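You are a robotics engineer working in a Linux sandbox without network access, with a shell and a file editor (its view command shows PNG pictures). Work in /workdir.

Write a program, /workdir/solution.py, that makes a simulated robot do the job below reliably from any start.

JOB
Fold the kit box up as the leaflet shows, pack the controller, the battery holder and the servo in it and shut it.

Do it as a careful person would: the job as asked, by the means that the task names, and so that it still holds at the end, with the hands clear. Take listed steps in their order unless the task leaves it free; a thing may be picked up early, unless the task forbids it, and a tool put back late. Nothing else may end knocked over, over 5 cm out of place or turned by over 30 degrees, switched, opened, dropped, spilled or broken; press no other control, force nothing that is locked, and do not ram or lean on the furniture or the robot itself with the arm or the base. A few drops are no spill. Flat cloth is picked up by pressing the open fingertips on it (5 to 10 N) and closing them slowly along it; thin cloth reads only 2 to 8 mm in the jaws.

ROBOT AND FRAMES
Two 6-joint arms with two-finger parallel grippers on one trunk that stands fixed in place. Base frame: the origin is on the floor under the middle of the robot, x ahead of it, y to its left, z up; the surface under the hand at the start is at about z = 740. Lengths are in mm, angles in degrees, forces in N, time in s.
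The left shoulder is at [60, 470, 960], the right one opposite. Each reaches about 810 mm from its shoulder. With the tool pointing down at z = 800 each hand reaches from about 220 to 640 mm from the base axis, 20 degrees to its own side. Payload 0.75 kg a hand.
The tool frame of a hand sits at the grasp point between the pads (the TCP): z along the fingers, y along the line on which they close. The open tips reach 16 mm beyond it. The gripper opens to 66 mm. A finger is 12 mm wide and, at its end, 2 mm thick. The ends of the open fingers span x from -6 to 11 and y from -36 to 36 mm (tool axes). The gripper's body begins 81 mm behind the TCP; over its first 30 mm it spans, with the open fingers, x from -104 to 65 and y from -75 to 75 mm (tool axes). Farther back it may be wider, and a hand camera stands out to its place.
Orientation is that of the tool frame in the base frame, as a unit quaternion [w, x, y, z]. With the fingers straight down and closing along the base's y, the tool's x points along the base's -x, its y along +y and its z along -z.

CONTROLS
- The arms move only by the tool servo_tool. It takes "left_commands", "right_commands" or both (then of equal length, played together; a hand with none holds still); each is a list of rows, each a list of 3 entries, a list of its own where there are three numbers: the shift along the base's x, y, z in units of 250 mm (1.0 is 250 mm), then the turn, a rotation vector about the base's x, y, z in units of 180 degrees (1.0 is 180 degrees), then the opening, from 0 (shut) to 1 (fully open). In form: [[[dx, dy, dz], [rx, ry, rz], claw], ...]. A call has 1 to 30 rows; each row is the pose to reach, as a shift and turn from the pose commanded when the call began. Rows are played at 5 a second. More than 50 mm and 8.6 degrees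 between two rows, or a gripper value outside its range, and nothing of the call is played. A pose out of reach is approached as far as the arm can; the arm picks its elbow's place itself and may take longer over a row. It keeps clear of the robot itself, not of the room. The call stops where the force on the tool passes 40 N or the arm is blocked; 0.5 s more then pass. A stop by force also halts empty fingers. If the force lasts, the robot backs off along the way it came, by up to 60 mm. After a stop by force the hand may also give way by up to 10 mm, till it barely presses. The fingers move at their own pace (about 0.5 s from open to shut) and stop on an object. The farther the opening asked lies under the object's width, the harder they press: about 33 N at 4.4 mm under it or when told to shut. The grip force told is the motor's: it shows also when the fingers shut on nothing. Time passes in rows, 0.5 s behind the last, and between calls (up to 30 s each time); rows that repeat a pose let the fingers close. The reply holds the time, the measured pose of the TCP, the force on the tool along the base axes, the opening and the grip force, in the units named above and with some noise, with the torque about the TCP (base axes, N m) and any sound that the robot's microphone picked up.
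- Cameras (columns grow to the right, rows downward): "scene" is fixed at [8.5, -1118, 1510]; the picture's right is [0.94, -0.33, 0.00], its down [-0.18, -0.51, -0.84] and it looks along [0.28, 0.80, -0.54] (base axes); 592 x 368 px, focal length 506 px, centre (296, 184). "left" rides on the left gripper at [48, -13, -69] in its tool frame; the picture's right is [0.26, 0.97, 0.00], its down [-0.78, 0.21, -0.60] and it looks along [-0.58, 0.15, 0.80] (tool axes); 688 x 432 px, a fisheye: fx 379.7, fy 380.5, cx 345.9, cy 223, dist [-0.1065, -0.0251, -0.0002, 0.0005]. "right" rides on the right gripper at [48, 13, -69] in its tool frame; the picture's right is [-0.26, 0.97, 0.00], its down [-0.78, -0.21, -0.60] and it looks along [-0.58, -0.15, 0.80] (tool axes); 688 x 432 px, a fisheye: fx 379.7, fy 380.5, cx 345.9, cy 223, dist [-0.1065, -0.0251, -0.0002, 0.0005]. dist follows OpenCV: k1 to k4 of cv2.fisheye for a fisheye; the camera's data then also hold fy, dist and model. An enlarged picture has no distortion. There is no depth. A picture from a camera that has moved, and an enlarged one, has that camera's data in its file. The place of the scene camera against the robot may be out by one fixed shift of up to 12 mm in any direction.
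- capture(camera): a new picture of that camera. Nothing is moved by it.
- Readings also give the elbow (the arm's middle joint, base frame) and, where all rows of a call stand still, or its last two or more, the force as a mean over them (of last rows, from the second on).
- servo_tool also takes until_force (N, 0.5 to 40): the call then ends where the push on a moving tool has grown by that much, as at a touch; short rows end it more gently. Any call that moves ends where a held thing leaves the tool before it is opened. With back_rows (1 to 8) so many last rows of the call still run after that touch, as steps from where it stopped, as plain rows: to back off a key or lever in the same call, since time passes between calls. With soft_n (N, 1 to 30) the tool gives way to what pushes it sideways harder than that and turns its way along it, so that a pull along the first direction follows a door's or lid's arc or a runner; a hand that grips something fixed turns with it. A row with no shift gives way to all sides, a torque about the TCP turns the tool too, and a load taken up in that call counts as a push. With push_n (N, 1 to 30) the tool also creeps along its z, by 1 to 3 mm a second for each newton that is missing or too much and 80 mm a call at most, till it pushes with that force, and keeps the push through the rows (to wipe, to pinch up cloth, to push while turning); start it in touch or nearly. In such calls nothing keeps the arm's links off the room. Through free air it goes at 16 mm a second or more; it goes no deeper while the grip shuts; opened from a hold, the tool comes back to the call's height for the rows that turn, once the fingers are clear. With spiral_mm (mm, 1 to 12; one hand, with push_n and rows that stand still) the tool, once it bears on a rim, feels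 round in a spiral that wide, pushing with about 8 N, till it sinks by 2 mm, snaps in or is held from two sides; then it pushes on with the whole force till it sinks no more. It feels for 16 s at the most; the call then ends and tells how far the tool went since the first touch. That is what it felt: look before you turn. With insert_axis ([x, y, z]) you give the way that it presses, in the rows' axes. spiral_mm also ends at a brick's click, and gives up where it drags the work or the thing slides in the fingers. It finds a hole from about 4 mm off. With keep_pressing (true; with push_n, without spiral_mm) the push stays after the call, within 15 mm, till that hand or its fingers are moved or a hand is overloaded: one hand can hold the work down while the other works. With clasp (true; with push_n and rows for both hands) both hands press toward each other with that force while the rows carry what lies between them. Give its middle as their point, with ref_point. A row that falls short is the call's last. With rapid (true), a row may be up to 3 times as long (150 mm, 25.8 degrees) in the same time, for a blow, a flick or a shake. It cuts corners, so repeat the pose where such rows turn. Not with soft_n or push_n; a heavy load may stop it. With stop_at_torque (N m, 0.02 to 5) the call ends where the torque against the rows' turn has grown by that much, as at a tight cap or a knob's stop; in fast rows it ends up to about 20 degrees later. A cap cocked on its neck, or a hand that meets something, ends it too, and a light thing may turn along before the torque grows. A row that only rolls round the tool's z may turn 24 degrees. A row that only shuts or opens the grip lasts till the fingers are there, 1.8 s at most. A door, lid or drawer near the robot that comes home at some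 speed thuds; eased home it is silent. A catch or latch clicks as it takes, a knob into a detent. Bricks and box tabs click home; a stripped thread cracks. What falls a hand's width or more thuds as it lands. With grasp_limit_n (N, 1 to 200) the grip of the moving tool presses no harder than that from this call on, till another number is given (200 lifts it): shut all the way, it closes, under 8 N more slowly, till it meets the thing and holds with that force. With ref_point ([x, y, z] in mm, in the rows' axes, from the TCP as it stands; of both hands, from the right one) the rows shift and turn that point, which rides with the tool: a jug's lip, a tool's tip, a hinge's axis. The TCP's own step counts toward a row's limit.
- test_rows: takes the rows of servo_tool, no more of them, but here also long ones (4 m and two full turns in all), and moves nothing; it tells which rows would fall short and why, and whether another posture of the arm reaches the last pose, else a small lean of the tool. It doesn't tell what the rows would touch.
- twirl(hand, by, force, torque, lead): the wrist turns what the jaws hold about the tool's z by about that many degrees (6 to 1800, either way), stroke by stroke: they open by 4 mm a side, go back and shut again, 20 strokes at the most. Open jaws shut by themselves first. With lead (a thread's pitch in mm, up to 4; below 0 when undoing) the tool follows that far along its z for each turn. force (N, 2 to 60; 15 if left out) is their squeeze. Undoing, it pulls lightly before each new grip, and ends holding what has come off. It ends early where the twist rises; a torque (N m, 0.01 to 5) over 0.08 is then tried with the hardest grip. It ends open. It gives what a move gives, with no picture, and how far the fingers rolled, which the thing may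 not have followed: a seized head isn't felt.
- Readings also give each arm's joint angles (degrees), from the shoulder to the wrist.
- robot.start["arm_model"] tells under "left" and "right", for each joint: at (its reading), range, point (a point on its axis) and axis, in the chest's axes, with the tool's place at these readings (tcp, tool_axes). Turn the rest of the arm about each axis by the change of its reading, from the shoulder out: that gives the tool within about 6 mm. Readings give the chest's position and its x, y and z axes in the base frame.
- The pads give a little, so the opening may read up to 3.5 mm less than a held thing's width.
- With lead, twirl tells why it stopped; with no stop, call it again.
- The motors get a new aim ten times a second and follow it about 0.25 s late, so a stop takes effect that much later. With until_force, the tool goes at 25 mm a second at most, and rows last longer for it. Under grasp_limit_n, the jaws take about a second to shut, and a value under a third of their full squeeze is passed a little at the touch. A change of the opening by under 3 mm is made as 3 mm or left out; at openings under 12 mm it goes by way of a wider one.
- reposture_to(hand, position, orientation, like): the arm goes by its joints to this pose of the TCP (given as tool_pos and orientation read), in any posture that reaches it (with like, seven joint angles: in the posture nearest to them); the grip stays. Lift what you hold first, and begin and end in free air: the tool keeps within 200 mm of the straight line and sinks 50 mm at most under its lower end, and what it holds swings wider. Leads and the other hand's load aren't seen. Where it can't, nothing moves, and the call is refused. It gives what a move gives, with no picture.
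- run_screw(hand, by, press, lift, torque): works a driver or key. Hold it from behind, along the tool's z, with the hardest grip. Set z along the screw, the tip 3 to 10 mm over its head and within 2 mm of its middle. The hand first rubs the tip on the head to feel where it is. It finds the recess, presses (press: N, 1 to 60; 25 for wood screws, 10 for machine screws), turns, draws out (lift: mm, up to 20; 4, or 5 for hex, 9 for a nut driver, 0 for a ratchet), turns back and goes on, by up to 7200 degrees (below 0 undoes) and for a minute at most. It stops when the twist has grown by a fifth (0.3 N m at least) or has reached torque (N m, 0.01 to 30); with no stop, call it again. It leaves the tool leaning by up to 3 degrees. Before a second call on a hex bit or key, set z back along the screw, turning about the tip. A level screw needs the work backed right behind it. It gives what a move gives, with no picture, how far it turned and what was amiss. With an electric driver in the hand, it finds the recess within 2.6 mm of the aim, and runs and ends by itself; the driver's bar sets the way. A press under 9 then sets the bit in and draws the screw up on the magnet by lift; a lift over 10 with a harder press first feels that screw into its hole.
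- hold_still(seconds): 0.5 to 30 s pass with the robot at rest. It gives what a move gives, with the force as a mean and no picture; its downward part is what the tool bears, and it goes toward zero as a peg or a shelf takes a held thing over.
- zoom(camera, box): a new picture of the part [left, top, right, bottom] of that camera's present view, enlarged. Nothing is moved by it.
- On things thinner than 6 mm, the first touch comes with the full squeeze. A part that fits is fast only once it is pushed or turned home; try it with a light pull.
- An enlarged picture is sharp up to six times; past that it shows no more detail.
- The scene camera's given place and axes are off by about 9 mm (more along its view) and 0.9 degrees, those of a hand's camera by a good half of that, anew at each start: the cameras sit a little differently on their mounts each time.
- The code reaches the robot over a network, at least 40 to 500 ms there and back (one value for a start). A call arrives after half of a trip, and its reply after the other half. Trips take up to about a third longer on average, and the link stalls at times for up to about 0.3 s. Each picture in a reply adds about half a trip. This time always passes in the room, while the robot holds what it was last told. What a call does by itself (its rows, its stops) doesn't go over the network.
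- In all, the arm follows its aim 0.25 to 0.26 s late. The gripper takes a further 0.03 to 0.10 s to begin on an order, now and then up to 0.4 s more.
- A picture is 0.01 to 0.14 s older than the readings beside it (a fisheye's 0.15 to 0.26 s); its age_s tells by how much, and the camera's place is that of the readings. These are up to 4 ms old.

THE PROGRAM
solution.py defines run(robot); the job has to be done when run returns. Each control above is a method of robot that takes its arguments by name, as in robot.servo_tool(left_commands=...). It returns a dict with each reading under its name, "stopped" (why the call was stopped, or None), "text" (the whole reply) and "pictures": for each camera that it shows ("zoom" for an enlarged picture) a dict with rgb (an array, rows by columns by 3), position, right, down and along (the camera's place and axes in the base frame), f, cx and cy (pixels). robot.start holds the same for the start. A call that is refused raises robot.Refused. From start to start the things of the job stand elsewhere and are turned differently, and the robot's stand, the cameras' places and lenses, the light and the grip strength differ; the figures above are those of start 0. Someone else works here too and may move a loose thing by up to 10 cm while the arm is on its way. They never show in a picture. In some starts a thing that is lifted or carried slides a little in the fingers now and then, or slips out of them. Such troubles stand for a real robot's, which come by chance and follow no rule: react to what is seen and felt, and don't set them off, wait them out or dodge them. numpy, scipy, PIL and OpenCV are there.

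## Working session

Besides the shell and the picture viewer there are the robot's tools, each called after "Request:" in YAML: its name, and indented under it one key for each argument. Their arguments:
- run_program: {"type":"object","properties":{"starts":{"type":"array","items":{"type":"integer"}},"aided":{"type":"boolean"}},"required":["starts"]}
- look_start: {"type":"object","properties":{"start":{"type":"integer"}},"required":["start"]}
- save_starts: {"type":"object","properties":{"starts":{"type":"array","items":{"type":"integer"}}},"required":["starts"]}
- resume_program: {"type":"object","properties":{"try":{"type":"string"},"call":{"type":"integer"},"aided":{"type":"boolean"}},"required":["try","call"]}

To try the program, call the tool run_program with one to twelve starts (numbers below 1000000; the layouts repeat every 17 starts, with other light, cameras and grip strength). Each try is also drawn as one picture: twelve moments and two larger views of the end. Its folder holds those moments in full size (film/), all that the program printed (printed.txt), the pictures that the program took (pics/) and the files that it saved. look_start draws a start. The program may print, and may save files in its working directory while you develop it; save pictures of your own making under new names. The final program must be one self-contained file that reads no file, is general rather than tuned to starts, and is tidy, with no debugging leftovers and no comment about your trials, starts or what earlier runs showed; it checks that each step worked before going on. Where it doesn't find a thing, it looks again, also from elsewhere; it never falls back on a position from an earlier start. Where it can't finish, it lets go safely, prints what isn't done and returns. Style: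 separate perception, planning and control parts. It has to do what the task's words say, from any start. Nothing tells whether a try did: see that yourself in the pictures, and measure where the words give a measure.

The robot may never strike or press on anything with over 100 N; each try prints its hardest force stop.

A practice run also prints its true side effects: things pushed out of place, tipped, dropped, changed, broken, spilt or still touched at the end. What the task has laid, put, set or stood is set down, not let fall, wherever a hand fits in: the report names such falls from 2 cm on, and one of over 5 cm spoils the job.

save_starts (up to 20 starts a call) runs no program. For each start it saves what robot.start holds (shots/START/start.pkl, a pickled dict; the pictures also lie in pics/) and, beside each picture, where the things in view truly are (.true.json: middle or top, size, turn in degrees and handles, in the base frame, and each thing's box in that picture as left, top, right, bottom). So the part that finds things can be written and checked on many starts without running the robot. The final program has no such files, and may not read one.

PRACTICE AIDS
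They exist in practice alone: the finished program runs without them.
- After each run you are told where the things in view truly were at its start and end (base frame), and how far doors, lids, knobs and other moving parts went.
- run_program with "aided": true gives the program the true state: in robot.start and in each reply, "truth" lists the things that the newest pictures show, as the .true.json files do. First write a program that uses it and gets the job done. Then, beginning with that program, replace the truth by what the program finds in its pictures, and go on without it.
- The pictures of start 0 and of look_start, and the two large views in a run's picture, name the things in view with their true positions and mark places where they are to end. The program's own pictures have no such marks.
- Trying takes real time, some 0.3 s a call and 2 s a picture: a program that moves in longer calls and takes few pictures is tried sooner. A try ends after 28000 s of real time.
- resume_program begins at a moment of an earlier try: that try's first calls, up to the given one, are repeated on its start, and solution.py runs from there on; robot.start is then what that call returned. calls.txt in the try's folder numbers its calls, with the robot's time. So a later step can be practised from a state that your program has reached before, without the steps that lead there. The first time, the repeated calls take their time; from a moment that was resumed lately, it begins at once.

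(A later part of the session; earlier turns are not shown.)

```bash
cd /workdir; wc -l src/*.py dev/*.py; cat src/a_model.py
```

```text
  297 src/a_model.py
  154 src/b_perception.py
  252 src/b_tracking.py
  161 src/c_control.py
  132 src/d_planning.py
  133 src/e_job.py
    7 dev/build.py
   15 dev/cal1.py
   34 dev/cal2.py
   18 dev/cal3.py
   22 dev/cal4.py
   10 dev/cal5.py
   17 dev/clear.py
    5 dev/core.py
   44 dev/dry.py
   33 dev/e1.py
    1 dev/exp.py
   11 dev/fing1.py
   37 dev/fing2.py
   15 dev/geo.py
   69 dev/harness.py
   16 dev/id1.py
   20 dev/id2.py
   16 dev/id3.py
   32 dev/id4.py
   37 dev/lib0.py
   10 dev/mont.py
   15 dev/ortho0.py
   12 dev/plat.py
    8 dev/plat2.py
    5 dev/t.py
   11 dev/top1.py
   24 dev/v1.py
   10 dev/v2.py
   38 dev/vis0.py
 1721 total
"""Folds a roll-end kit box, packs three parts in it and shuts it.

Parts of this file: models (arms, hands, box), perception, control, planning, job.
The box frame has its origin in the middle of the box's floor, on the table: u runs
across the box away from the robot, v towards the double front wall, z up.
"""
import re
from collections import namedtuple
from functools import partial

import cv2
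import numpy as np
from scipy.linalg import block_diag
from scipy.optimize import least_squares
from scipy.spatial import cKDTree
from scipy.spatial.transform import Rotation

# ----------------------------------------------------------------------------------------
# Models: frames
# ----------------------------------------------------------------------------------------

TABLE_Z = 740.0
UP = np.array([0.0, 0.0, 1.0])
DOWN = np.diag([-1.0, 1.0, -1.0])


class Failed(Exception):
    """A step of the job cannot be completed."""


def turn(vector):
    """Rotation matrix of a rotation vector in degrees."""
    return cv2.Rodrigues(np.radians(np.asarray(vector, float)))[0]


def turn_of(matrix):
    """Rotation vector in degrees of a rotation matrix."""
    return Rotation.from_matrix(matrix).as_rotvec(degrees=True)


def about_x(angle):
    return turn([angle, 0, 0])


def about_y(angle):
    return turn([0, angle, 0])


def about_z(angle):
    return turn([0, 0, angle])


def sin(angle):
    return np.sin(np.radians(angle))


def cos(angle):
    return np.cos(np.radians(angle))


def heading(x, y):
    return np.degrees(np.arctan2(y, x))


def wrap(angle, period=360.0):
    return (angle + period / 2) % period - period / 2


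def unit(vectors):
    return vectors / (np.linalg.norm(vectors, axis=-1, keepdims=True) + 1e-12)


class Pose:
    """A rigid frame: origin p and axes R."""

    def __init__(self, p=(0, 0, 0), R=np.eye(3)):
        self.p, self.R = np.array(p, float), np.array(R, float)

    def __matmul__(self, other):
        return Pose(self.p + self.R @ other.p, self.R @ other.R)

    def inverse(self):
        return Pose(-self.p @ self.R, self.R.T)

    def apply(self, points):
        return np.asarray(points, float) @ self.R.T + self.p

    def local(self, points):
        return (np.asarray(points, float) - self.p) @ self.R

    def shifted(self, shift):
        return Pose(self.p + shift, self.R)

    def nudged(self, twist):
        """Shifted by twist[:3] and turned about its own origin by twist[3:]."""
        return Pose(self.p + twist[:3], turn(twist[3:]) @ self.R)

    def twist_to(self, other):
        return np.r_[other.p - self.p, turn_of(other.R @ self.R.T)]


def on_table(place):
    """Frame on the table for a place (x, y, yaw)."""
    return Pose([place[0], place[1], TABLE_Z], about_z(place[2]))


# ----------------------------------------------------------------------------------------
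# Models: arms and hands. A hand's pose is that of the point midway between its fingertips.
# ----------------------------------------------------------------------------------------

SIDES = {"left": -1, "right": 1}
OTHER = {"left": "right", "right": "left"}
UPPER_ARM = np.array([60.0, 0.0, 300.0])
FOREARM = 300.0
TCP_TO_TIP = np.array([2.5, 0.0, 16.0])
WRIST_TO_TIP = TCP_TO_TIP + [0.0, 0.0, 199.7]
FULL_OPENING = 66.0
JOINT_LOW = np.array([-170.0, -100.0, 20.0, -170.0, 10.0, -172.0])
JOINT_HIGH = np.array([170.0, 68.0, 175.0, 170.0, 124.0, 172.0])
JOINT_STIFFNESS = np.array([58.0, 52.0, 79.0, 21.0, 21.0, 15.0])  # N mm per square degree
PLATFORM_EDGE, PLATFORM_TOP = 172.0, 832.0


def shoulder(side):
    return np.array([60.0, -470.0 * side, 960.0])


def linkage(side, q):
    """A point on each joint's axis, the axes and the hand's pose for the six joint angles."""
    base = about_z(side * q[0])
    elbow = shoulder(side) + base @ about_y(q[1]) @ UPPER_ARM
    forearm = base @ about_y(q[1] + q[2]) @ about_z(side * q[3])
    wrist = elbow + FOREARM * forearm[:, 2]
    hand = forearm @ about_y(q[4]) @ about_z(side * q[5])
    points = np.array([shoulder(side), shoulder(side), elbow, wrist, wrist, wrist])
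    axes = np.array([side * UP, base[:, 1], base[:, 1], side * forearm[:, 2], forearm[:, 1], side * hand[:, 2]])
    return points, axes, Pose(wrist + hand @ WRIST_TO_TIP, hand)


def forward(side, q):
    return linkage(side, q)[2]


def jacobian(side, q):
    """Shift and turn of the hand for a degree of each joint."""
    points, axes, hand = linkage(side, q)
    return np.hstack([np.radians(np.cross(axes, hand.p - points)), axes]).T


def weight_torques(side, q):
    """What the arm's own weight puts on each joint, in N m."""
    points, axes, hand = linkage(side, q)
    foot, elbow, wrist = points[1:4]
    centres = np.array([(foot + 2 * elbow) / 3, 0.65 * elbow + 0.35 * wrist, 0.15 * elbow + 0.85 * wrist,
                        wrist + 45 * hand.R[:, 2], wrist + hand.R @ [-15, 0, 110]])
    carried = np.triu(np.ones((6, 5)), -1) * [0.8, 0.8, 0.32, 0.4, 0.7]
    levers = carried @ centres - carried.sum(1)[:, None] * points
    return (axes * np.cross(levers, -0.00981 * UP)).sum(1)


def inverse(side, pose):
    """Joint angles, elbow up, for a hand pose; the arm is stretched if it is too far."""
    wrist = pose.p - pose.R @ WRIST_TO_TIP - shoulder(side)
    upper, crank = np.linalg.norm(UPPER_ARM), heading(UPPER_ARM[2], UPPER_ARM[0])
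    reach = min(np.linalg.norm(wrist), upper + FOREARM - 0.01)
    bend = np.degrees(np.arccos((reach**2 - upper**2 - FOREARM**2) / (2 * upper * FOREARM)))
    rise = np.degrees(np.arccos((reach**2 + upper**2 - FOREARM**2) / (2 * upper * reach)))
    swing = heading(wrist[0], wrist[1])
    lean = heading(wrist[2], np.hypot(wrist[0], wrist[1])) - rise
    M = (about_z(swing) @ about_y(lean + bend)).T @ pose.R
    pitch = heading(M[2, 2], np.hypot(M[0, 2], M[1, 2]))
    return np.array([side * swing, lean - crank, bend + crank,
                     side * heading(M[0, 2], M[1, 2]), pitch, side * heading(-M[2, 0], M[2, 1])])


def joint_margin(q):
    """Degrees by which the joint nearest to the end of its range stays within it."""
    return min((q - JOINT_LOW).min(), (JOINT_HIGH - q).min())


def read_pose(reply, name):
    """Hand pose as the motors tell it."""
    w, x, y, z = reply[name + "_orientation"]
    return Pose(reply[name + "_tool_pos"], Rotation.from_quat([x, y, z, w]).as_matrix()) @ Pose(TCP_TO_TIP)


def hand_hull(opening):
    """Points over the surface of the fingers, their rail, the cameras and the wrist, in the hand's frame."""
    points = [(x, s * (opening / 2 + y), -h) for s in (-1, 1) for h in range(0, 90, 14)
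              for x in (-5 - 0.33 * min(h, 67), 5 + 0.3 * min(h, 67)) for y in (0.1 * h, 2.4 + 0.42 * min(h, 56))]
    for low, high in (((-21, -75, 90), (17, 75, 114)), ((17, -33, 85), (63, 33, 110)),
                      ((-113, -21, 112), (-21, 21, 160)), ((-32, -35, 114), (28, 35, 240))):
        grid = [np.linspace(a, b, 2 + (b - a) // 25) for a, b in zip(low, high)]
        points += [(x, y, -h) for x in grid[0] for y in grid[1] for h in grid[2]]
    return np.array(points)


def finger_outline(opening):
    """Points on the fingers' edges as the hand camera sees them, the edges' directions and
    a point within each finger, in the hand's frame."""
    points, along, within = [], [], []
    for s in (-1, 1):
        y = s * opening / 2
        edges = (([5.0, y + 2.35 * s, 0], [0.202, 0.43 * s, -1], np.linspace(2, 36, 14)),
                 ([-4.8, y - 0.12 * s, 0], [-0.368, 0.104 * s, -1], np.linspace(2, 50, 16)),
                 ([0, y - 0.12 * s, 0], [1, 0, 0], np.linspace(-3, 3, 8)))
        for start, direction, steps in edges:
            points += [np.array(start) + step * np.array(direction) for step in steps]
            along += [direction] * len(steps)
            within += [[0, y + 2 * s, -10]] * len(steps)
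    return np.array(points), np.array(along, float), np.array(within, float)


# ----------------------------------------------------------------------------------------
# Models: the box, as panels that hinge on each other. Outlines are those of the flat blank.
# ----------------------------------------------------------------------------------------

CARD = 2.8
HALF_WIDTH = 91.5
HALF_DEPTH = 86.6
WALL = 51.0
EAR_CREASE = 83.2
INNER_CREASE = 144.5
WING_CREASE = 86.8
WING = 42.2
LID = 163.0
FLAP = 43.4
LID_CREASE = HALF_DEPTH + WALL
FLAP_CREASE = LID_CREASE + LID

Panel = namedtuple("Panel", "parent crease outward outline")


def _panel(parent, crease, outward, outline, mirror=1):
    flip = np.array([mirror, 1, 1])
    return Panel(parent, np.array([*crease, CARD / 2]) * flip, np.array([*outward, 0.0]) * flip,
                 np.array([(*corner, CARD / 2) for corner in outline[::mirror]]) * flip)


def _both_halves(half):
    return half + [(-u, v) for u, v in half[::-1]]


def _panels():
    panels = {
        "floor": _panel(None, (0, 0), (0, 1), _both_halves([(91.5, -86.6), (91.5, 86.6)])),
        "front": _panel("floor", (0, HALF_DEPTH), (0, 1), _both_halves([(92.5, 86.6), (92.5, 137.6)])),
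        "top": _panel("front", (0, LID_CREASE), (0, 1), _both_halves([(88.5, 137.6), (88.2, 144.5)])),
        "inner": _panel("top", (0, INNER_CREASE), (0, 1), _both_halves(
            [(88.2, 144.5), (85.5, 195.4), (67, 195.4), (65, 198.2), (35, 198.2), (33, 195.4)])),
        "back": _panel("floor", (0, -HALF_DEPTH), (0, -1), _both_halves([(91, -137.6), (91, -86.6)])),
        "lid": _panel("back", (0, -LID_CREASE), (0, -1), _both_halves([(86.8, -300.6), (86.8, -137.6)])),
        "flap": _panel("lid", (0, -FLAP_CREASE), (0, -1), _both_halves([(70, -344), (82, -300.6)])),
    }
    for s, name in ((1, "far"), (-1, "near")):
        side = name + " side"
        panels[side] = _panel("floor", (HALF_WIDTH, 0), (1, 0),
                              [(91.5, -83.2), (142.3, -83.2), (142.3, 83.2), (91.5, 83.2)], s)
        panels[name + " front ear"] = _panel(side, (118, EAR_CREASE), (0, 1), [
            (94.7, 83.2), (140, 83.2), (140, 125), (130, 144.5), (94.7, 144.5)], s)
        panels[name + " back ear"] = _panel(side, (118, -EAR_CREASE), (0, -1), [
            (94.7, -142), (130, -142), (140, -122.5), (140, -83.2), (94.7, -83.2)], s)
        panels[name + " wing"] = _panel("lid", (WING_CREASE, -219), (1, 0), [
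            (86.8, -295), (129, -278.5), (129, -192), (114, -164), (103.5, -152), (96, -147), (86.8, -145)], s)
    return panels


PANELS = _panels()
HINGES = [name for name in PANELS if name != "floor"]
SLOTS = [_panel(None, (0, 0), (0, 1), [(33, 79), (33, 83.5), (67, 83.5), (67, 79)], s).outline for s in (1, -1)]
NAMES = {1: "far", -1: "near"}


def fold_axis(name):
    outward = PANELS[name].outward
    return np.array([outward[1], -outward[0], 0.0])


def chain_of(name):
    """A panel and all that lie between it and the floor."""
    return [] if name == "floor" else [name] + chain_of(PANELS[name].parent)


def panel_frames(angles):
    """For each panel the motion from the flat blank to its folded place, in the box frame."""
    frames = {"floor": Pose()}
    for name in HINGES:
        panel = PANELS[name]
        R = turn(angles[name] * fold_axis(name))
        frames[name] = frames[panel.parent] @ Pose(panel.crease - R @ panel.crease, R)
    return frames


def hinge_lines(frames):
    """A point on each crease and its axis, in the box frame."""
    return (np.array([frames[name].apply(PANELS[name].crease) for name in HINGES]),
            np.array([frames[name].R @ fold_axis(name) for name in HINGES]))
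```

```bash
cd /workdir; cat src/c_control.py src/d_planning.py
```

```text
# ----------------------------------------------------------------------------------------
# Control
# ----------------------------------------------------------------------------------------

Waypoint = namedtuple("Waypoint", "pose opening speed push", defaults=[np.zeros(3)])
ROWS_PER_SECOND = 5
ROWS_PER_CALL = 30
FAST, BRISK, SLOW, CREEP = 160.0, 70.0, 35.0, 15.0


class Stopped(Failed):
    """A move was stopped by the robot."""


class Trailing:
    """Learns how far an arm's joints come to rest from their command.

    A joint stays behind by its friction's play and sags under the arm's weight. The command itself
    is known only up to a fixed shift and turn, since rows are relative. A Kalman filter estimates
    [shift 3, turn 3, play 6, the shoulder's play by load 1, bias 6, sag 4] from the ends of moves
    through free air."""

    def __init__(self, side):
        self.side = side
        self.x = np.r_[1, 0, 8, 0, -0.3, 0, 0.16, 0.5, 0.5, 0.11, 0.21, 0.2, 0.06, np.zeros(6), 0.13, 0.1, 0.26, 0.05]
        self.P = np.diag(np.r_[2, 2, 4, 0.4, 0.2, 0.2, 0.03, 0.1, 0.07, [0.04] * 3, 0.01, [0.07] * 6,
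                               0.015, 0.02, 0.08, 0.1] ** 2)

    def offsets(self, q, sense):
        """Matrix from play, bias and sag to the joints' offsets."""
        load = weight_torques(self.side, q)
        return np.hstack([-np.diag(sense), -np.diag(load * sense)[:, 1:2], np.eye(6), np.diag(load)[:, 1:5]])

    def command(self, q, sense, push):
        """Pose to command so that the joints, turning in the given sense, arrive at q and the
        fingertips push with the given force."""
        aim = q - self.offsets(q, sense) @ self.x[6:]
        if push.any():
            aim += push @ jacobian(self.side, q)[:3] / JOINT_STIFFNESS
        pose = forward(self.side, aim)
        return Pose(pose.p - self.x[:3], pose.R @ turn(-self.x[3:6]))

    def learn(self, wanted, sense, reached):
        back = np.linalg.inv(jacobian(self.side, wanted))
        H = np.hstack([back[:, :3], back[:, 3:] @ forward(self.side, wanted).R, self.offsets(wanted, sense)])
        noise = back @ np.diag([0.65] * 3 + [0.25] * 3) ** 2 @ back.T + np.diag(0.07 + (sense == 0) * 0.7) ** 2
        self.P += np.diag(np.r_[[0.1] * 3, np.zeros(10), [0.02] * 3, [0.04] * 3, np.zeros(4)] ** 2)
        gain = self.P @ H.T @ np.linalg.inv(H @ self.P @ H.T + noise)
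        self.x = self.x + gain @ wrap(reached - wanted)
        self.P = self.P - gain @ H @ self.P

    def doubt_command(self):
        self.P[:6, :6] += np.diag([3.0] * 3 + [0.4] * 3) ** 2


class Arm:
    """One arm: turns paths of the true hand into rows for the motors."""

    def __init__(self, name, start, calibration):
        self.name, self.side, self.calibration = name, SIDES[name], calibration
        self.trailing = Trailing(self.side)
        self.note(start)
        self.commanded = Pose(read_pose(start, name).p, DOWN)
        self.goal, self.opening, self.push = self.pose, min(self.width, FULL_OPENING), np.zeros(3)
        self.wanted, self.sense = self.q, np.zeros(6)

    def note(self, reply):
        self.q = inverse(self.side, read_pose(reply, self.name))
        self.width = reply[self.name + "_gripper_width"]
        self.force = np.array(reply[self.name + "_force"])

    @property
    def pose(self):
        """Where the hand truly is."""
        return self.calibration.hand(self.q)

    def margin(self, pose):
        return joint_margin(self.calibration.joints(pose))

    def sample(self, path):
        """Hand poses and openings along the path, one for each row."""
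        samples, pose, push = [], self.goal, self.push
        for point in path:
            twist = pose.twist_to(point.pose)
            length = max(np.linalg.norm(twist[:3]), np.linalg.norm(twist[3:] @ pose.R * [3.5, 3.5, 1.8]))
            count = max(1, int(np.ceil(length / point.speed * ROWS_PER_SECOND - 0.2)))
            samples += [(pose.nudged(twist * part), point.opening, push + (point.push - push) * part)
                        for part in np.arange(1, count + 1) / count]
            pose, push = point.pose, point.push
        return samples

    def rows(self, samples):
        """Rows for one call, each joint led by its play."""
        rows, origin = [], self.commanded @ Pose(-TCP_TO_TIP)
        for pose, opening, push in samples:
            q = self.calibration.joints(pose) if np.abs(self.goal.twist_to(pose)).max() > 1e-3 else self.wanted
            moving = np.abs(q - self.wanted) > 0.04
            self.sense = np.where(moving, np.sign(q - self.wanted), self.sense)
            self.wanted = np.where(moving, q, self.wanted)
            self.commanded = self.trailing.command(self.wanted, self.sense, push)
            twist = origin.twist_to(self.commanded @ Pose(-TCP_TO_TIP))
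            rows.append([(twist[:3] / 250).tolist(), (twist[3:] / 180).tolist(), opening / FULL_OPENING])
            self.goal, self.opening, self.push = pose, opening, push
        return rows

    def rebase(self):
        """A stop leaves a command that just holds the hand where it is."""
        self.trailing.doubt_command()
        self.commanded = self.trailing.command(self.q, np.zeros(6), np.zeros(3))

    def give_up_goal(self):
        self.goal, self.push, self.wanted, self.sense = self.pose, np.zeros(3), self.q, np.zeros(6)


class Motion:
    """Plays paths on one arm or on both together."""

    def __init__(self, robot, calibrations):
        self.robot = robot
        self.arms = {name: Arm(name, robot.start, calibrations[name]) for name in SIDES}
        self.heard = ""

    def play(self, paths, free=False, **options):
        """Follow {arm name: [Waypoint]}. With free, the paths end in free air and the arms'
        trailing is learnt there."""
        samples = {name: self.arms[name].sample(path) for name, path in paths.items()}
        count = max(map(len, samples.values())) + (2 if free else 0)
        for name, poses in samples.items():
            if min(self.arms[name].margin(pose) for pose, _, _ in poses[::-2]) < min(0, joint_margin(self.arms[name].q) - 2):
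                raise Failed(f"the {name} arm cannot reach")
            poses += [poses[-1]] * (count - len(poses))
        self.heard, done = "", 0
        while done < count:
            size = -(-(count - done) // -(-(count - done) // ROWS_PER_CALL))
            rows = {name + "_commands": self.arms[name].rows(poses[done:done + size]) for name, poses in samples.items()}
            reply = self.robot.servo_tool(rapid=True, **rows, **options)
            self.note(reply)
            done += self.carry_on(reply["stopped"], samples, count) if reply["stopped"] else size
        for name in paths if free else ():
            arm = self.arms[name]
            arm.trailing.learn(arm.wanted, arm.sense, arm.q)

    def carry_on(self, reason, samples, count):
        """The rows played before a stop. Card that gives between the fingers reads as a lost load,
        after which both arms take their paths and pushes up again; any other stop is raised."""
        row = re.search(r"row (\d+).*left the tool", reason)
        for name, arm in self.arms.items():
            arm.rebase()
            samples.setdefault(name, [(arm.goal, arm.opening, arm.push)] * count)
            if not row:
                arm.give_up_goal()
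        if not row:
            raise Stopped(reason)
        return max(1, int(row[1]))

    def note(self, reply):
        self.heard += reply["text"]
        for arm in self.arms.values():
            arm.note(reply)


# ----------------------------------------------------------------------------------------
# Planning: paths of the hands, in the box frame unless said otherwise
# ----------------------------------------------------------------------------------------

ALONG_U, ALONG_V = np.eye(3)[:2]
NO_PUSH = np.zeros(3)


def attitude(yaw, lean_u=0.0, lean_v=0.0):
    """A hand that points down and leans towards +u and +v. At yaw 0 it closes along v and its
    camera looks towards +u."""
    pitch, roll, _ = np.array([lean_u, lean_v, 0.0]) @ about_z(yaw)
    return about_z(yaw) @ about_x(-roll) @ about_y(pitch) @ DOWN


def tip(point, R, opening, speed=BRISK, finger=None, push=NO_PUSH):
    """A waypoint with the fingertips' lowest corner at the height of a point and their middle over
    it; with finger, a direction, only the fingertip on that side counts."""
    sides = [-1, 1] if finger is None else [np.sign(R[:, 1] @ finger)]
    middle = R @ [0, np.mean(sides) * opening / 2, 0]
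    lowest = min(R[2] @ [x, s * (opening / 2 + y), 0] for s in sides for x in (-4.8, 5.0) for y in (0, 2.35))
    return Waypoint(Pose(np.subtract(point, [middle[0], middle[1], lowest]), R), opening, speed, np.asarray(push, float))


def placed(frame, path):
    """A path given in a frame, in that frame's parent."""
    return [point._replace(pose=frame @ point.pose, push=frame.R @ point.push) for point in path]


def lifted(point, by, speed=BRISK):
    return Waypoint(point.pose.shifted(by * UP), point.opening, speed)


def dwell(point, seconds):
    return [point] * round(seconds * ROWS_PER_SECOND)


def transit(arm, target, height):
    """In the base frame: up to a height over the table, across and down to the target. The hand
    turns as it would by its joints, which keeps them within their ranges."""
    start, end = (pose.shifted(UP * max(0, TABLE_Z + height - pose.p[2])) for pose in (arm.goal, target.pose))
    first, last = arm.calibration.joints(start), arm.calibration.joints(end)
    count = 1 + int(np.abs(last - first).max() / 35)
    across = [Pose(start.p + part * (end.p - start.p), arm.calibration.hand(first + part * (last - first)).R)
              for part in np.arange(1, count + 1) / count]
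    path = [Waypoint(start, arm.opening, FAST)] * int(start.p[2] > arm.goal.p[2])
    return path + [Waypoint(pose, target.opening, FAST) for pose in across + [target.pose] * int(end.p[2] > target.pose.p[2])]


def carry(grip, start, end):
    """In the base frame: the path of a hand that holds the box by a grip from one place to another."""
    count = 1 + int(abs(end[2] - start[2]) / 8)
    return [placed(on_table(start + part * (end - start)), [grip])[0] for part in np.arange(count + 1) / count]


def strain(arm, path, other):
    """How ill a path in the base frame suits an arm: by its reach, its wrist's ranges, and nearness to
    the platform and to the other hand, which stands at a waypoint."""
    others = cKDTree(other.pose.apply(hand_hull(other.opening)))
    excess = []
    for point in path[::-max(1, len(path) // 4)] + path[:1]:
        q, hull = inverse(arm.side, point.pose), point.pose.apply(hand_hull(point.opening))
        reach = np.linalg.norm(point.pose.apply(-WRIST_TO_TIP) - shoulder(arm.side))
        platform = np.maximum(hull[:, 0] - PLATFORM_EDGE, hull[:, 2] - PLATFORM_TOP).min()
        excess.append([(reach - 490) / 22, (30 - q[4]) / 6, (q[4] - 108) / 4, (abs(q[5]) - 152) / 5,
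                       (26 - platform) / 7, (45 - others.query(hull)[0].min()) / 10])
    return (np.maximum(0, np.max(excess, axis=0)) ** 2).sum() + abs(q[5] - arm.q[5]) / 200


def leaning(yaws, leans_u=(0,), leans_v=(0,)):
    """Choices (yaw, lean_u, lean_v) with a cost that grows away from the first of each lean."""
    return [((yaw, u, v), ((u - leans_u[0]) / 20) ** 2 + ((v - leans_v[0]) / 20) ** 2)
            for yaw in yaws for u in leans_u for v in leans_v]


def press(point, R, force=9.0):
    """Shut fingers come down on a point and stay pressing."""
    down = tip(point, R, 0, SLOW, push=-force * UP)
    return [lifted(down, 10, FAST), lifted(down, 1, SLOW), down]


SLIT_V, SLIT_U, EAR_WIDTH = -99.0, 94.7, 44.5


def slit_pinch(s, yaw, roll, lean):
    """One fingertip slides over the back wall into the slit beside the back ear while the other
    closes in on the ear's outer edge."""
    down = tip((s * 89, SLIT_V, 0), attitude(yaw, s * roll, lean), 62, SLOW, -s * ALONG_U, -7 * UP)
    return [lifted(down, 10), lifted(down, 2, SLOW), down] + [
        down._replace(opening=opening, push=down.push * (1 + k / 50))
        for k, opening in enumerate((58.5, 55, 51.5, 51.5, 48, 48, 48, 44.5, 44.5, 44.5, 41, 41, 41))]


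def pinched_side(s, yaw, lean, angle, push=0.0, opening=41):
    """The hand that pinches the back ear, with the side at an angle."""
    return tip((s * SLIT_U, SLIT_V, angle / 22), attitude(yaw, -s * angle, lean), EAR_WIDTH, BRISK,
               -s * ALONG_U, -push * UP)._replace(opening=opening)


def start_side(s, yaw, lean):
    """Tips the pinched side up so that it keeps an angle, and lets go."""
    loose = pinched_side(s, yaw, lean, 45, opening=49)
    return [pinched_side(s, yaw, lean, angle, push=3) for angle in (22, 45)] + [
        loose, loose._replace(pose=loose.pose.shifted([-8 * s, 0, 12]))]


def swing(crease, outward, radius, angles, R, force=2.0, opening=FULL_OPENING):
    """The outer finger's inner face pushes a panel round its crease through the angles."""
    return [tip(crease + radius * (cos(a) * outward + sin(a) * UP), R, opening, BRISK, outward,
                force * (cos(a) * UP - sin(a) * outward)) for a in angles]


def fold_over(crease, outward, length, top, R):
    """From above a panel that has been started: down past its edge, under it and round to an angle."""
    beside = [tip(crease + (length + 6) * outward + height * UP, R, FULL_OPENING, finger=outward) for height in (35, 3)]
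    return beside + swing(crease, outward, length - 8, np.linspace(12, top, 10), R)


def swing_ear(s, end, top, yaw, lean_u, lean_v):
    """The fingers straddle the ear at one end (1 front, -1 back) of an upright side and turn with it.
    They push low down, where that does not tip the side."""
    def at(angle):
        along = np.array([-s * sin(angle), end * cos(angle), 0])
        ahead = np.array([-s * cos(angle), -end * sin(angle), 0])
        R = attitude(yaw + s * end * min(angle, top - 10), lean_u, lean_v)
        opening = np.interp(angle, [95, 140], [30, 14])
        return tip([s * HALF_WIDTH, end * EAR_CREASE, 10] + 47 * along, R, opening, 1.5 * BRISK, -ahead)

    path = [at(angle) for angle in np.linspace(-20, top, 11)]
    return [lifted(path[0], 50)] + path
```

```bash
cd /workdir; cat src/e_job.py; cat dev/exp.py dev/build.py; cat dev/harness.py 2>/dev/null; ls dev
```

```text
# ----------------------------------------------------------------------------------------
# Job
# ----------------------------------------------------------------------------------------

class Job:
    def __init__(self, robot):
        self.robot = robot
        self.calibrations = {name: Calibration(name, robot.start) for name in SIDES}
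        self.motion = Motion(robot, self.calibrations)
        self.arms = self.motion.arms
        self.tracker = Tracker(self.calibrations)

    def picture(self, camera):
        return Picture(camera, self.robot.capture(camera=camera)["pictures"][camera])

    def look(self, *cameras):
        return any([self.tracker.update(self.picture(camera)) for camera in cameras])

    def do(self, frame=None, **paths):
        self.motion.play({name: placed(frame or self.tracker.box, path) for name, path in paths.items()})

    def go(self, height=70, frame=None, **targets):
        self.motion.play({name: transit(self.arms[name], placed(frame or self.tracker.box, [target])[0], height)
                          for name, target in targets.items()}, free=True)

    def jostled(self):
        self.tracker.moved(self.tracker.place, 4)

    def survey(self):
        first = {name: Picture(name, data) for name, data in self.robot.start["pictures"].items()}
        for name in SIDES:
            self.calibrations[name].seat_camera(first[name])
        place = locate_box(first["scene"], first["scene"].told, self.tracker.angles, (360, -100), np.arange(-180, 180, 6))
        self.tracker.moved(place, 30)
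        y = place[1]
        left = max(y + 170, 20)
        for views in ((((300, left - 20, 150), (-45, 0, 0)), ((300, y - 160, 150), (45, 0, 0))),
                      (((420, left + 30, 120), (-115, 5, 20)), ((440, y - 180, 120), (120, 10, -15))),
                      (((360, left, 110), (-90, 0, 10)), ((360, y - 130, 110), (80, 0, -5)))):
            self.go(0, on_table((0, 0, 0)), **{name: tip(point, attitude(*lean), FULL_OPENING) for name, (point, lean) in zip(SIDES, views)})
            self.look(*SIDES)

    def choose(self, hand, plan, choices, other=None):
        """The choice whose path, plan(*choice), suits the hand best."""
        idle = self.arms[OTHER[hand]]
        other = other or Waypoint(idle.goal, idle.opening, FAST)
        return min(choices, key=lambda choice: choice[1] + strain(
            self.arms[hand], placed(self.tracker.box, plan(*choice[0])), other))[0]

    def best_path(self, hand, plan, choices):
        """The path plan(attitude) that suits the hand best."""
        return plan(attitude(*self.choose(hand, lambda *lean: plan(attitude(*lean)), choices)))

    def raise_side(self, s, station):
        name = NAMES[s]
        hold = press((0, 78, CARD), attitude(75, -8, 28 if station[1] < -80 else 20))
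        aside = tip((0, 170, 90), hold[0].pose.R, FULL_OPENING)
        here, there, right = self.tracker.box, on_table(station), self.arms["right"]

        def cost(choice):
            (yaw, roll, lean), own = choice
            return (own + strain(right, placed(here, slit_pinch(s, yaw, roll, lean)[2:3]), placed(here, [aside])[0])
                    + strain(right, placed(there, start_side(s, yaw, lean)), placed(there, hold)[-1]))

        yaw, roll, lean = min(leaning((90, -90), (1.3,), (0, -10, -20)), key=cost)[0]
        pinch = slit_pinch(s, yaw, roll, lean)
        self.go(right=lifted(pinch[0], 30), left=aside)
        self.look("right")
        self.do(right=pinch)
        if self.arms["right"].width < EAR_WIDTH - 0.6:
            raise Failed("no pinch")
        self.motion.play({"right": carry(lifted(pinched_side(s, yaw, lean, 10), 4), self.tracker.place, station)})
        self.tracker.moved(station, 6)
        self.tracker.folded(name + " side", 10, 6)
        self.go(left=lifted(hold[0], 60)._replace(opening=FULL_OPENING))
        self.look("left")
        self.do(left=hold)
        self.do(on_table(station), right=start_side(s, yaw, lean))
        self.tracker.folded(name + " side", 20, 6)
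        self.tracker.folded(name + " back ear", 0, 3)
        self.jostled()
        crease, outward = np.array([s * HALF_WIDTH, -40, 2]), s * ALONG_U
        path = self.best_path("right", lambda R: fold_over(crease, outward, WALL, 148, R),
                              leaning((90, -90), (15 * s, 10 * s, 5 * s), (0, -10, -20, -30)))
        self.go(0, right=path[0])
        self.look("right")
        self.do(right=path)
        self.robot.hold_still(seconds=8)
        self.tracker.folded(name + " side", 140, 8)
        for end in ("front", "back"):
            self.tracker.folded(f"{name} {end} ear", -10, 12)
        self.jostled()
        self.look("right")
        back = swing(crease, outward, 43, np.linspace(130, 72, 4), path[0].pose.R, 0)
        self.do(right=back + [lifted(back[-1], 25)])
        self.tracker.folded(name + " side", 84, 8)
        for end in ("front", "back"):
            self.tracker.folded(f"{name} {end} ear", -5, 8)
        self.look("right")

    def far_side(self):
        self.raise_side(1, np.array([385.0, -130, 0]))

    def near_side(self):
        self.raise_side(-1, np.array([395.0, -40, -4]))

    def fold_ear(self, hand, s, end):
        plan = partial(swing_ear, s, end, 145)
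        path = plan(*self.choose(hand, plan, leaning((-90, 90), (0, -8), end * np.array([0, 10, 20, 30]))))
        self.go(**{hand: path[0]})
        self.do(**{hand: path + dwell(path[-1], 1) + path[-2:-6:-1] + [lifted(path[-5], 60, FAST), lifted(path[-5], 62)._replace(opening=FULL_OPENING)]})
        self.tracker.folded(f"{NAMES[s]} {'front' if end > 0 else 'back'} ear", 75, 10)
        self.tracker.folded(f"{NAMES[s]} side", 85, 4)
        self.jostled()
        self.look(hand)

    def back_ears(self):
        hold = press((0, 115, CARD), attitude(75, -8, 20))
        self.go(20, left=hold[0])
        self.do(left=hold)
        for s in (-1, 1):
            self.fold_ear("right", s, -1)

    def front_ears(self):
        hold = press((0, -115, CARD), attitude(-75, 0, -10))
        self.go(right=hold[0], left=tip((-60, 140, 70), attitude(75), 0))
        self.do(right=hold)
        for s in (-1, 1):
            self.fold_ear("left", s, 1)

    STEPS = ["survey", "far_side", "near_side", "back_ears", "front_ears"]
def exp(j,r): steps(j,*Job.STEPS[3:])
import sys,glob,base64
src=''.join(open(f).read() for f in sorted(glob.glob('/workdir/src/*.py')))
if len(sys.argv)>1:
    src+=open('/workdir/dev/harness.py').read()
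    src+='STATE=%r\n'%(base64.b64encode(open(sys.argv[2],'rb').read()) if len(sys.argv)>2 else None)
    src+=open(sys.argv[1]).read()
open('/workdir/solution.py','w').write(src); compile(src,'s','exec')


import pickle, base64, traceback, sys, types, time
np.set_printoptions(precision=1, suppress=True, linewidth=200)
def tname(n): return 'kit box '+{'front':'front wall','top':'wall top','inner':'inner wall','back':'back wall','flap':'lid flap'}.get(n,n.replace('far','left').replace('near','right').replace('wing','lid wing'))
def short(n): return ''.join(w[0] for w in n.split()) if ' ' in n else n
_log=open('log.txt','w'); _ml=open('moves.txt','w')
def log(*a): print(*a,file=_log,flush=True); print(*a,file=_ml,flush=True)
STD=('stopped','text','t','truth','pictures','chest position','chest axes','taken')
PICS=[]; LOOKS=[]; J=[None]
class Spy:
    def __init__(s,robot): s.n=0; s.t=0; s.attach(robot); s.scene={**robot.start['pictures']['scene'],'rgb':np.zeros((4,4,3))}
    def attach(s,robot): s.r=robot; s.start=robot.start; s.Refused=robot.Refused; s.truth=robot.start.get('truth')
    def __getstate__(s): return dict(n=s.n,t=s.t,scene=s.scene)
    def __setstate__(s,d): s.__dict__.update(d)
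    def __getattr__(s,name):
        if name.startswith('__'): raise AttributeError(name)
        def f(**kw):
            r=getattr(s.r,name)(**kw); s.n+=1; s.truth=r.get('truth'); s.t=r.get('t',s.t)
            if 'left_force' in r: s.lastr=r
            odd=[f'{k}: {v}' for k,v in r.items() if k not in STD and not k.startswith(('left_','right_')) and 'joints allow' not in k and 'times' not in k and not k.startswith('stop') and 'mean' not in k]
            if r['stopped'] or odd: log('  !!',s.n,(r['stopped'] or '')[:110],str(odd)[:200])
            for c,p in r['pictures'].items(): PICS.append((s.n,kw.get('camera'),p,s.truth)); cv2.imwrite(f'c{s.n:03d}_{c}.jpg',p['rgb'][...,::-1])
            return r
        return f
    def true(s):
        t={x['name']:x for x in s.truth or []}; b=t.get('kit box')
        return (f"box {b['centre']} {wrap(b['yaw']+180):.0f} tilt {b['tilt']} ".replace('.0','') if b else '')+' '.join(f"{short(h)}={t[tname(h)]['now']:.0f}" for h in HINGES if tname(h) in t and abs(t[tname(h)]['now'])>1.5)
    def snap(s,label,at=(0,0,25),size=330):
        pic=Picture('scene',s.scene); d=pic.told.local(J[0].tracker.box.apply(at)); u,v=pic.project(d); w=size/2*pic.focal[0]/d[2]
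        s.zoom(camera='scene',box=[int(max(0,u-w)),int(max(0,v-w*.62)),int(min(592,u+w)),int(min(368,v+w*.62))]); log(f'[{s.n}] snap {label}:',s.true())
    def cam(s,c,label=''): s.capture(camera=c); log(f'[{s.n}] cam {label}:',s.true())
_m=types.ModuleType('kit'); sys.modules['kit']=_m
def register():
    for k,v in list(globals().items()):
        if isinstance(v,type) and v.__module__==Pose.__init__.__module__ or isinstance(v,type) and issubclass(v,tuple) and hasattr(v,'_fields'):
            v.__module__='kit'; setattr(_m,k,v)
_update=Tracker.update
def _upd(s,picture,*a,**k):
    before=(s.x.copy(),s.P.copy()); t0=time.process_time(); ok=_update(s,picture,*a,**k); r=J[0].robot; t={x['name']:x for x in r.truth or []}; b=t.get('kit box')
    LOOKS.append(dict(n=r.n,x=before[0],P=before[1],after=s.x.copy(),ok=ok,sense=J[0].arms[picture.camera].sense,push=J[0].arms[picture.camera].push))
    log(f'[{r.n}] look {picture.camera[0]} {"ok" if ok else "FAIL"} {s.sighting.count} {s.sighting.support:.2f}',s.place,('T%d,%d,%d'%(*b['centre'][:2],wrap(b['yaw']+180)) if b else ''),' '.join(f"{short(h)}={a:.0f}"+('?' if s.doubt(h)>3 else '')+(f"/{t[tname(h)]['now']:.0f}" if tname(h) in t else '') for i,(h,a) in enumerate(s.angles.items()) if before[1][3+i,3+i]>4 or (tname(h) in t and abs(t[tname(h)]['now']-a)>3)))
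    return ok
Tracker.update=_upd
_rows=Arm.rows; SAMP={}
def _r(s,samples): SAMP.setdefault(s.name,[]).extend(samples); return _rows(s,samples)
Arm.rows=_r
_play=Motion.play; MOVES=[]
def _p(s,paths,free=False,**o):
    SAMP.clear()
    try: return _play(s,paths,free,**o)
    finally:
        B=J[0].tracker.box; r=s.robot
        MOVES.append(dict(n=r.n,x=J[0].tracker.x.copy(),s={n:[(p.p,p.R,g) for p,g,_ in SAMP.get(n,[(a.goal,a.opening,0)])] for n,a in s.arms.items()}))
        for n in paths:
            a=s.arms[n]; print(f'  {r.n} t{r.t:.0f} {n[0]}{"~" if free else " "}',B.local(a.pose.p).round().astype(int),'e',(a.pose.p-a.goal.p)@B.R,'F',(a.force@B.R).round().astype(int),f'w{a.width:.1f}',f"{getattr(r,'__dict__').get('lastr',{}).get(n+'_finger_force',0):.0f}N",file=_ml,flush=True)
Motion.play=_p
def save(name):
    j=J[0]; pickle.dump(j,open(f'state_{name}.pkl','wb')); log('STATE',name,'call',j.robot.n,'t',j.robot.t)
def run(robot):
    register()
    if STATE: j=pickle.loads(base64.b64decode(STATE)); j.robot.attach(robot)
    else: j=Job(Spy(robot))
    J[0]=j
    try: exp(j,j.robot)
    except Exception: log(traceback.format_exc()[-900:])
    pickle.dump(dict(pics=PICS,looks=LOOKS,moves=MOVES,cal=j.calibrations),open('rec.pkl','wb'))
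def steps(j,*names):
    for n in names: getattr(j,n)(); save(n)
build.py
cal1.py
cal2.py
cal3.py
cal4.py
cal5.py
clear.py
core.py
dry.py
e1.py
exp.py
fing1.py
fing2.py
geo.py
harness.py
id1.py
id2.py
id3.py
id4.py
last.sh
lib0.py
mont.py
ortho0.py
ortho4.png
plat.py
plat2.py
t.py
top1.py
v1.py
v2.py
vis0.py
```

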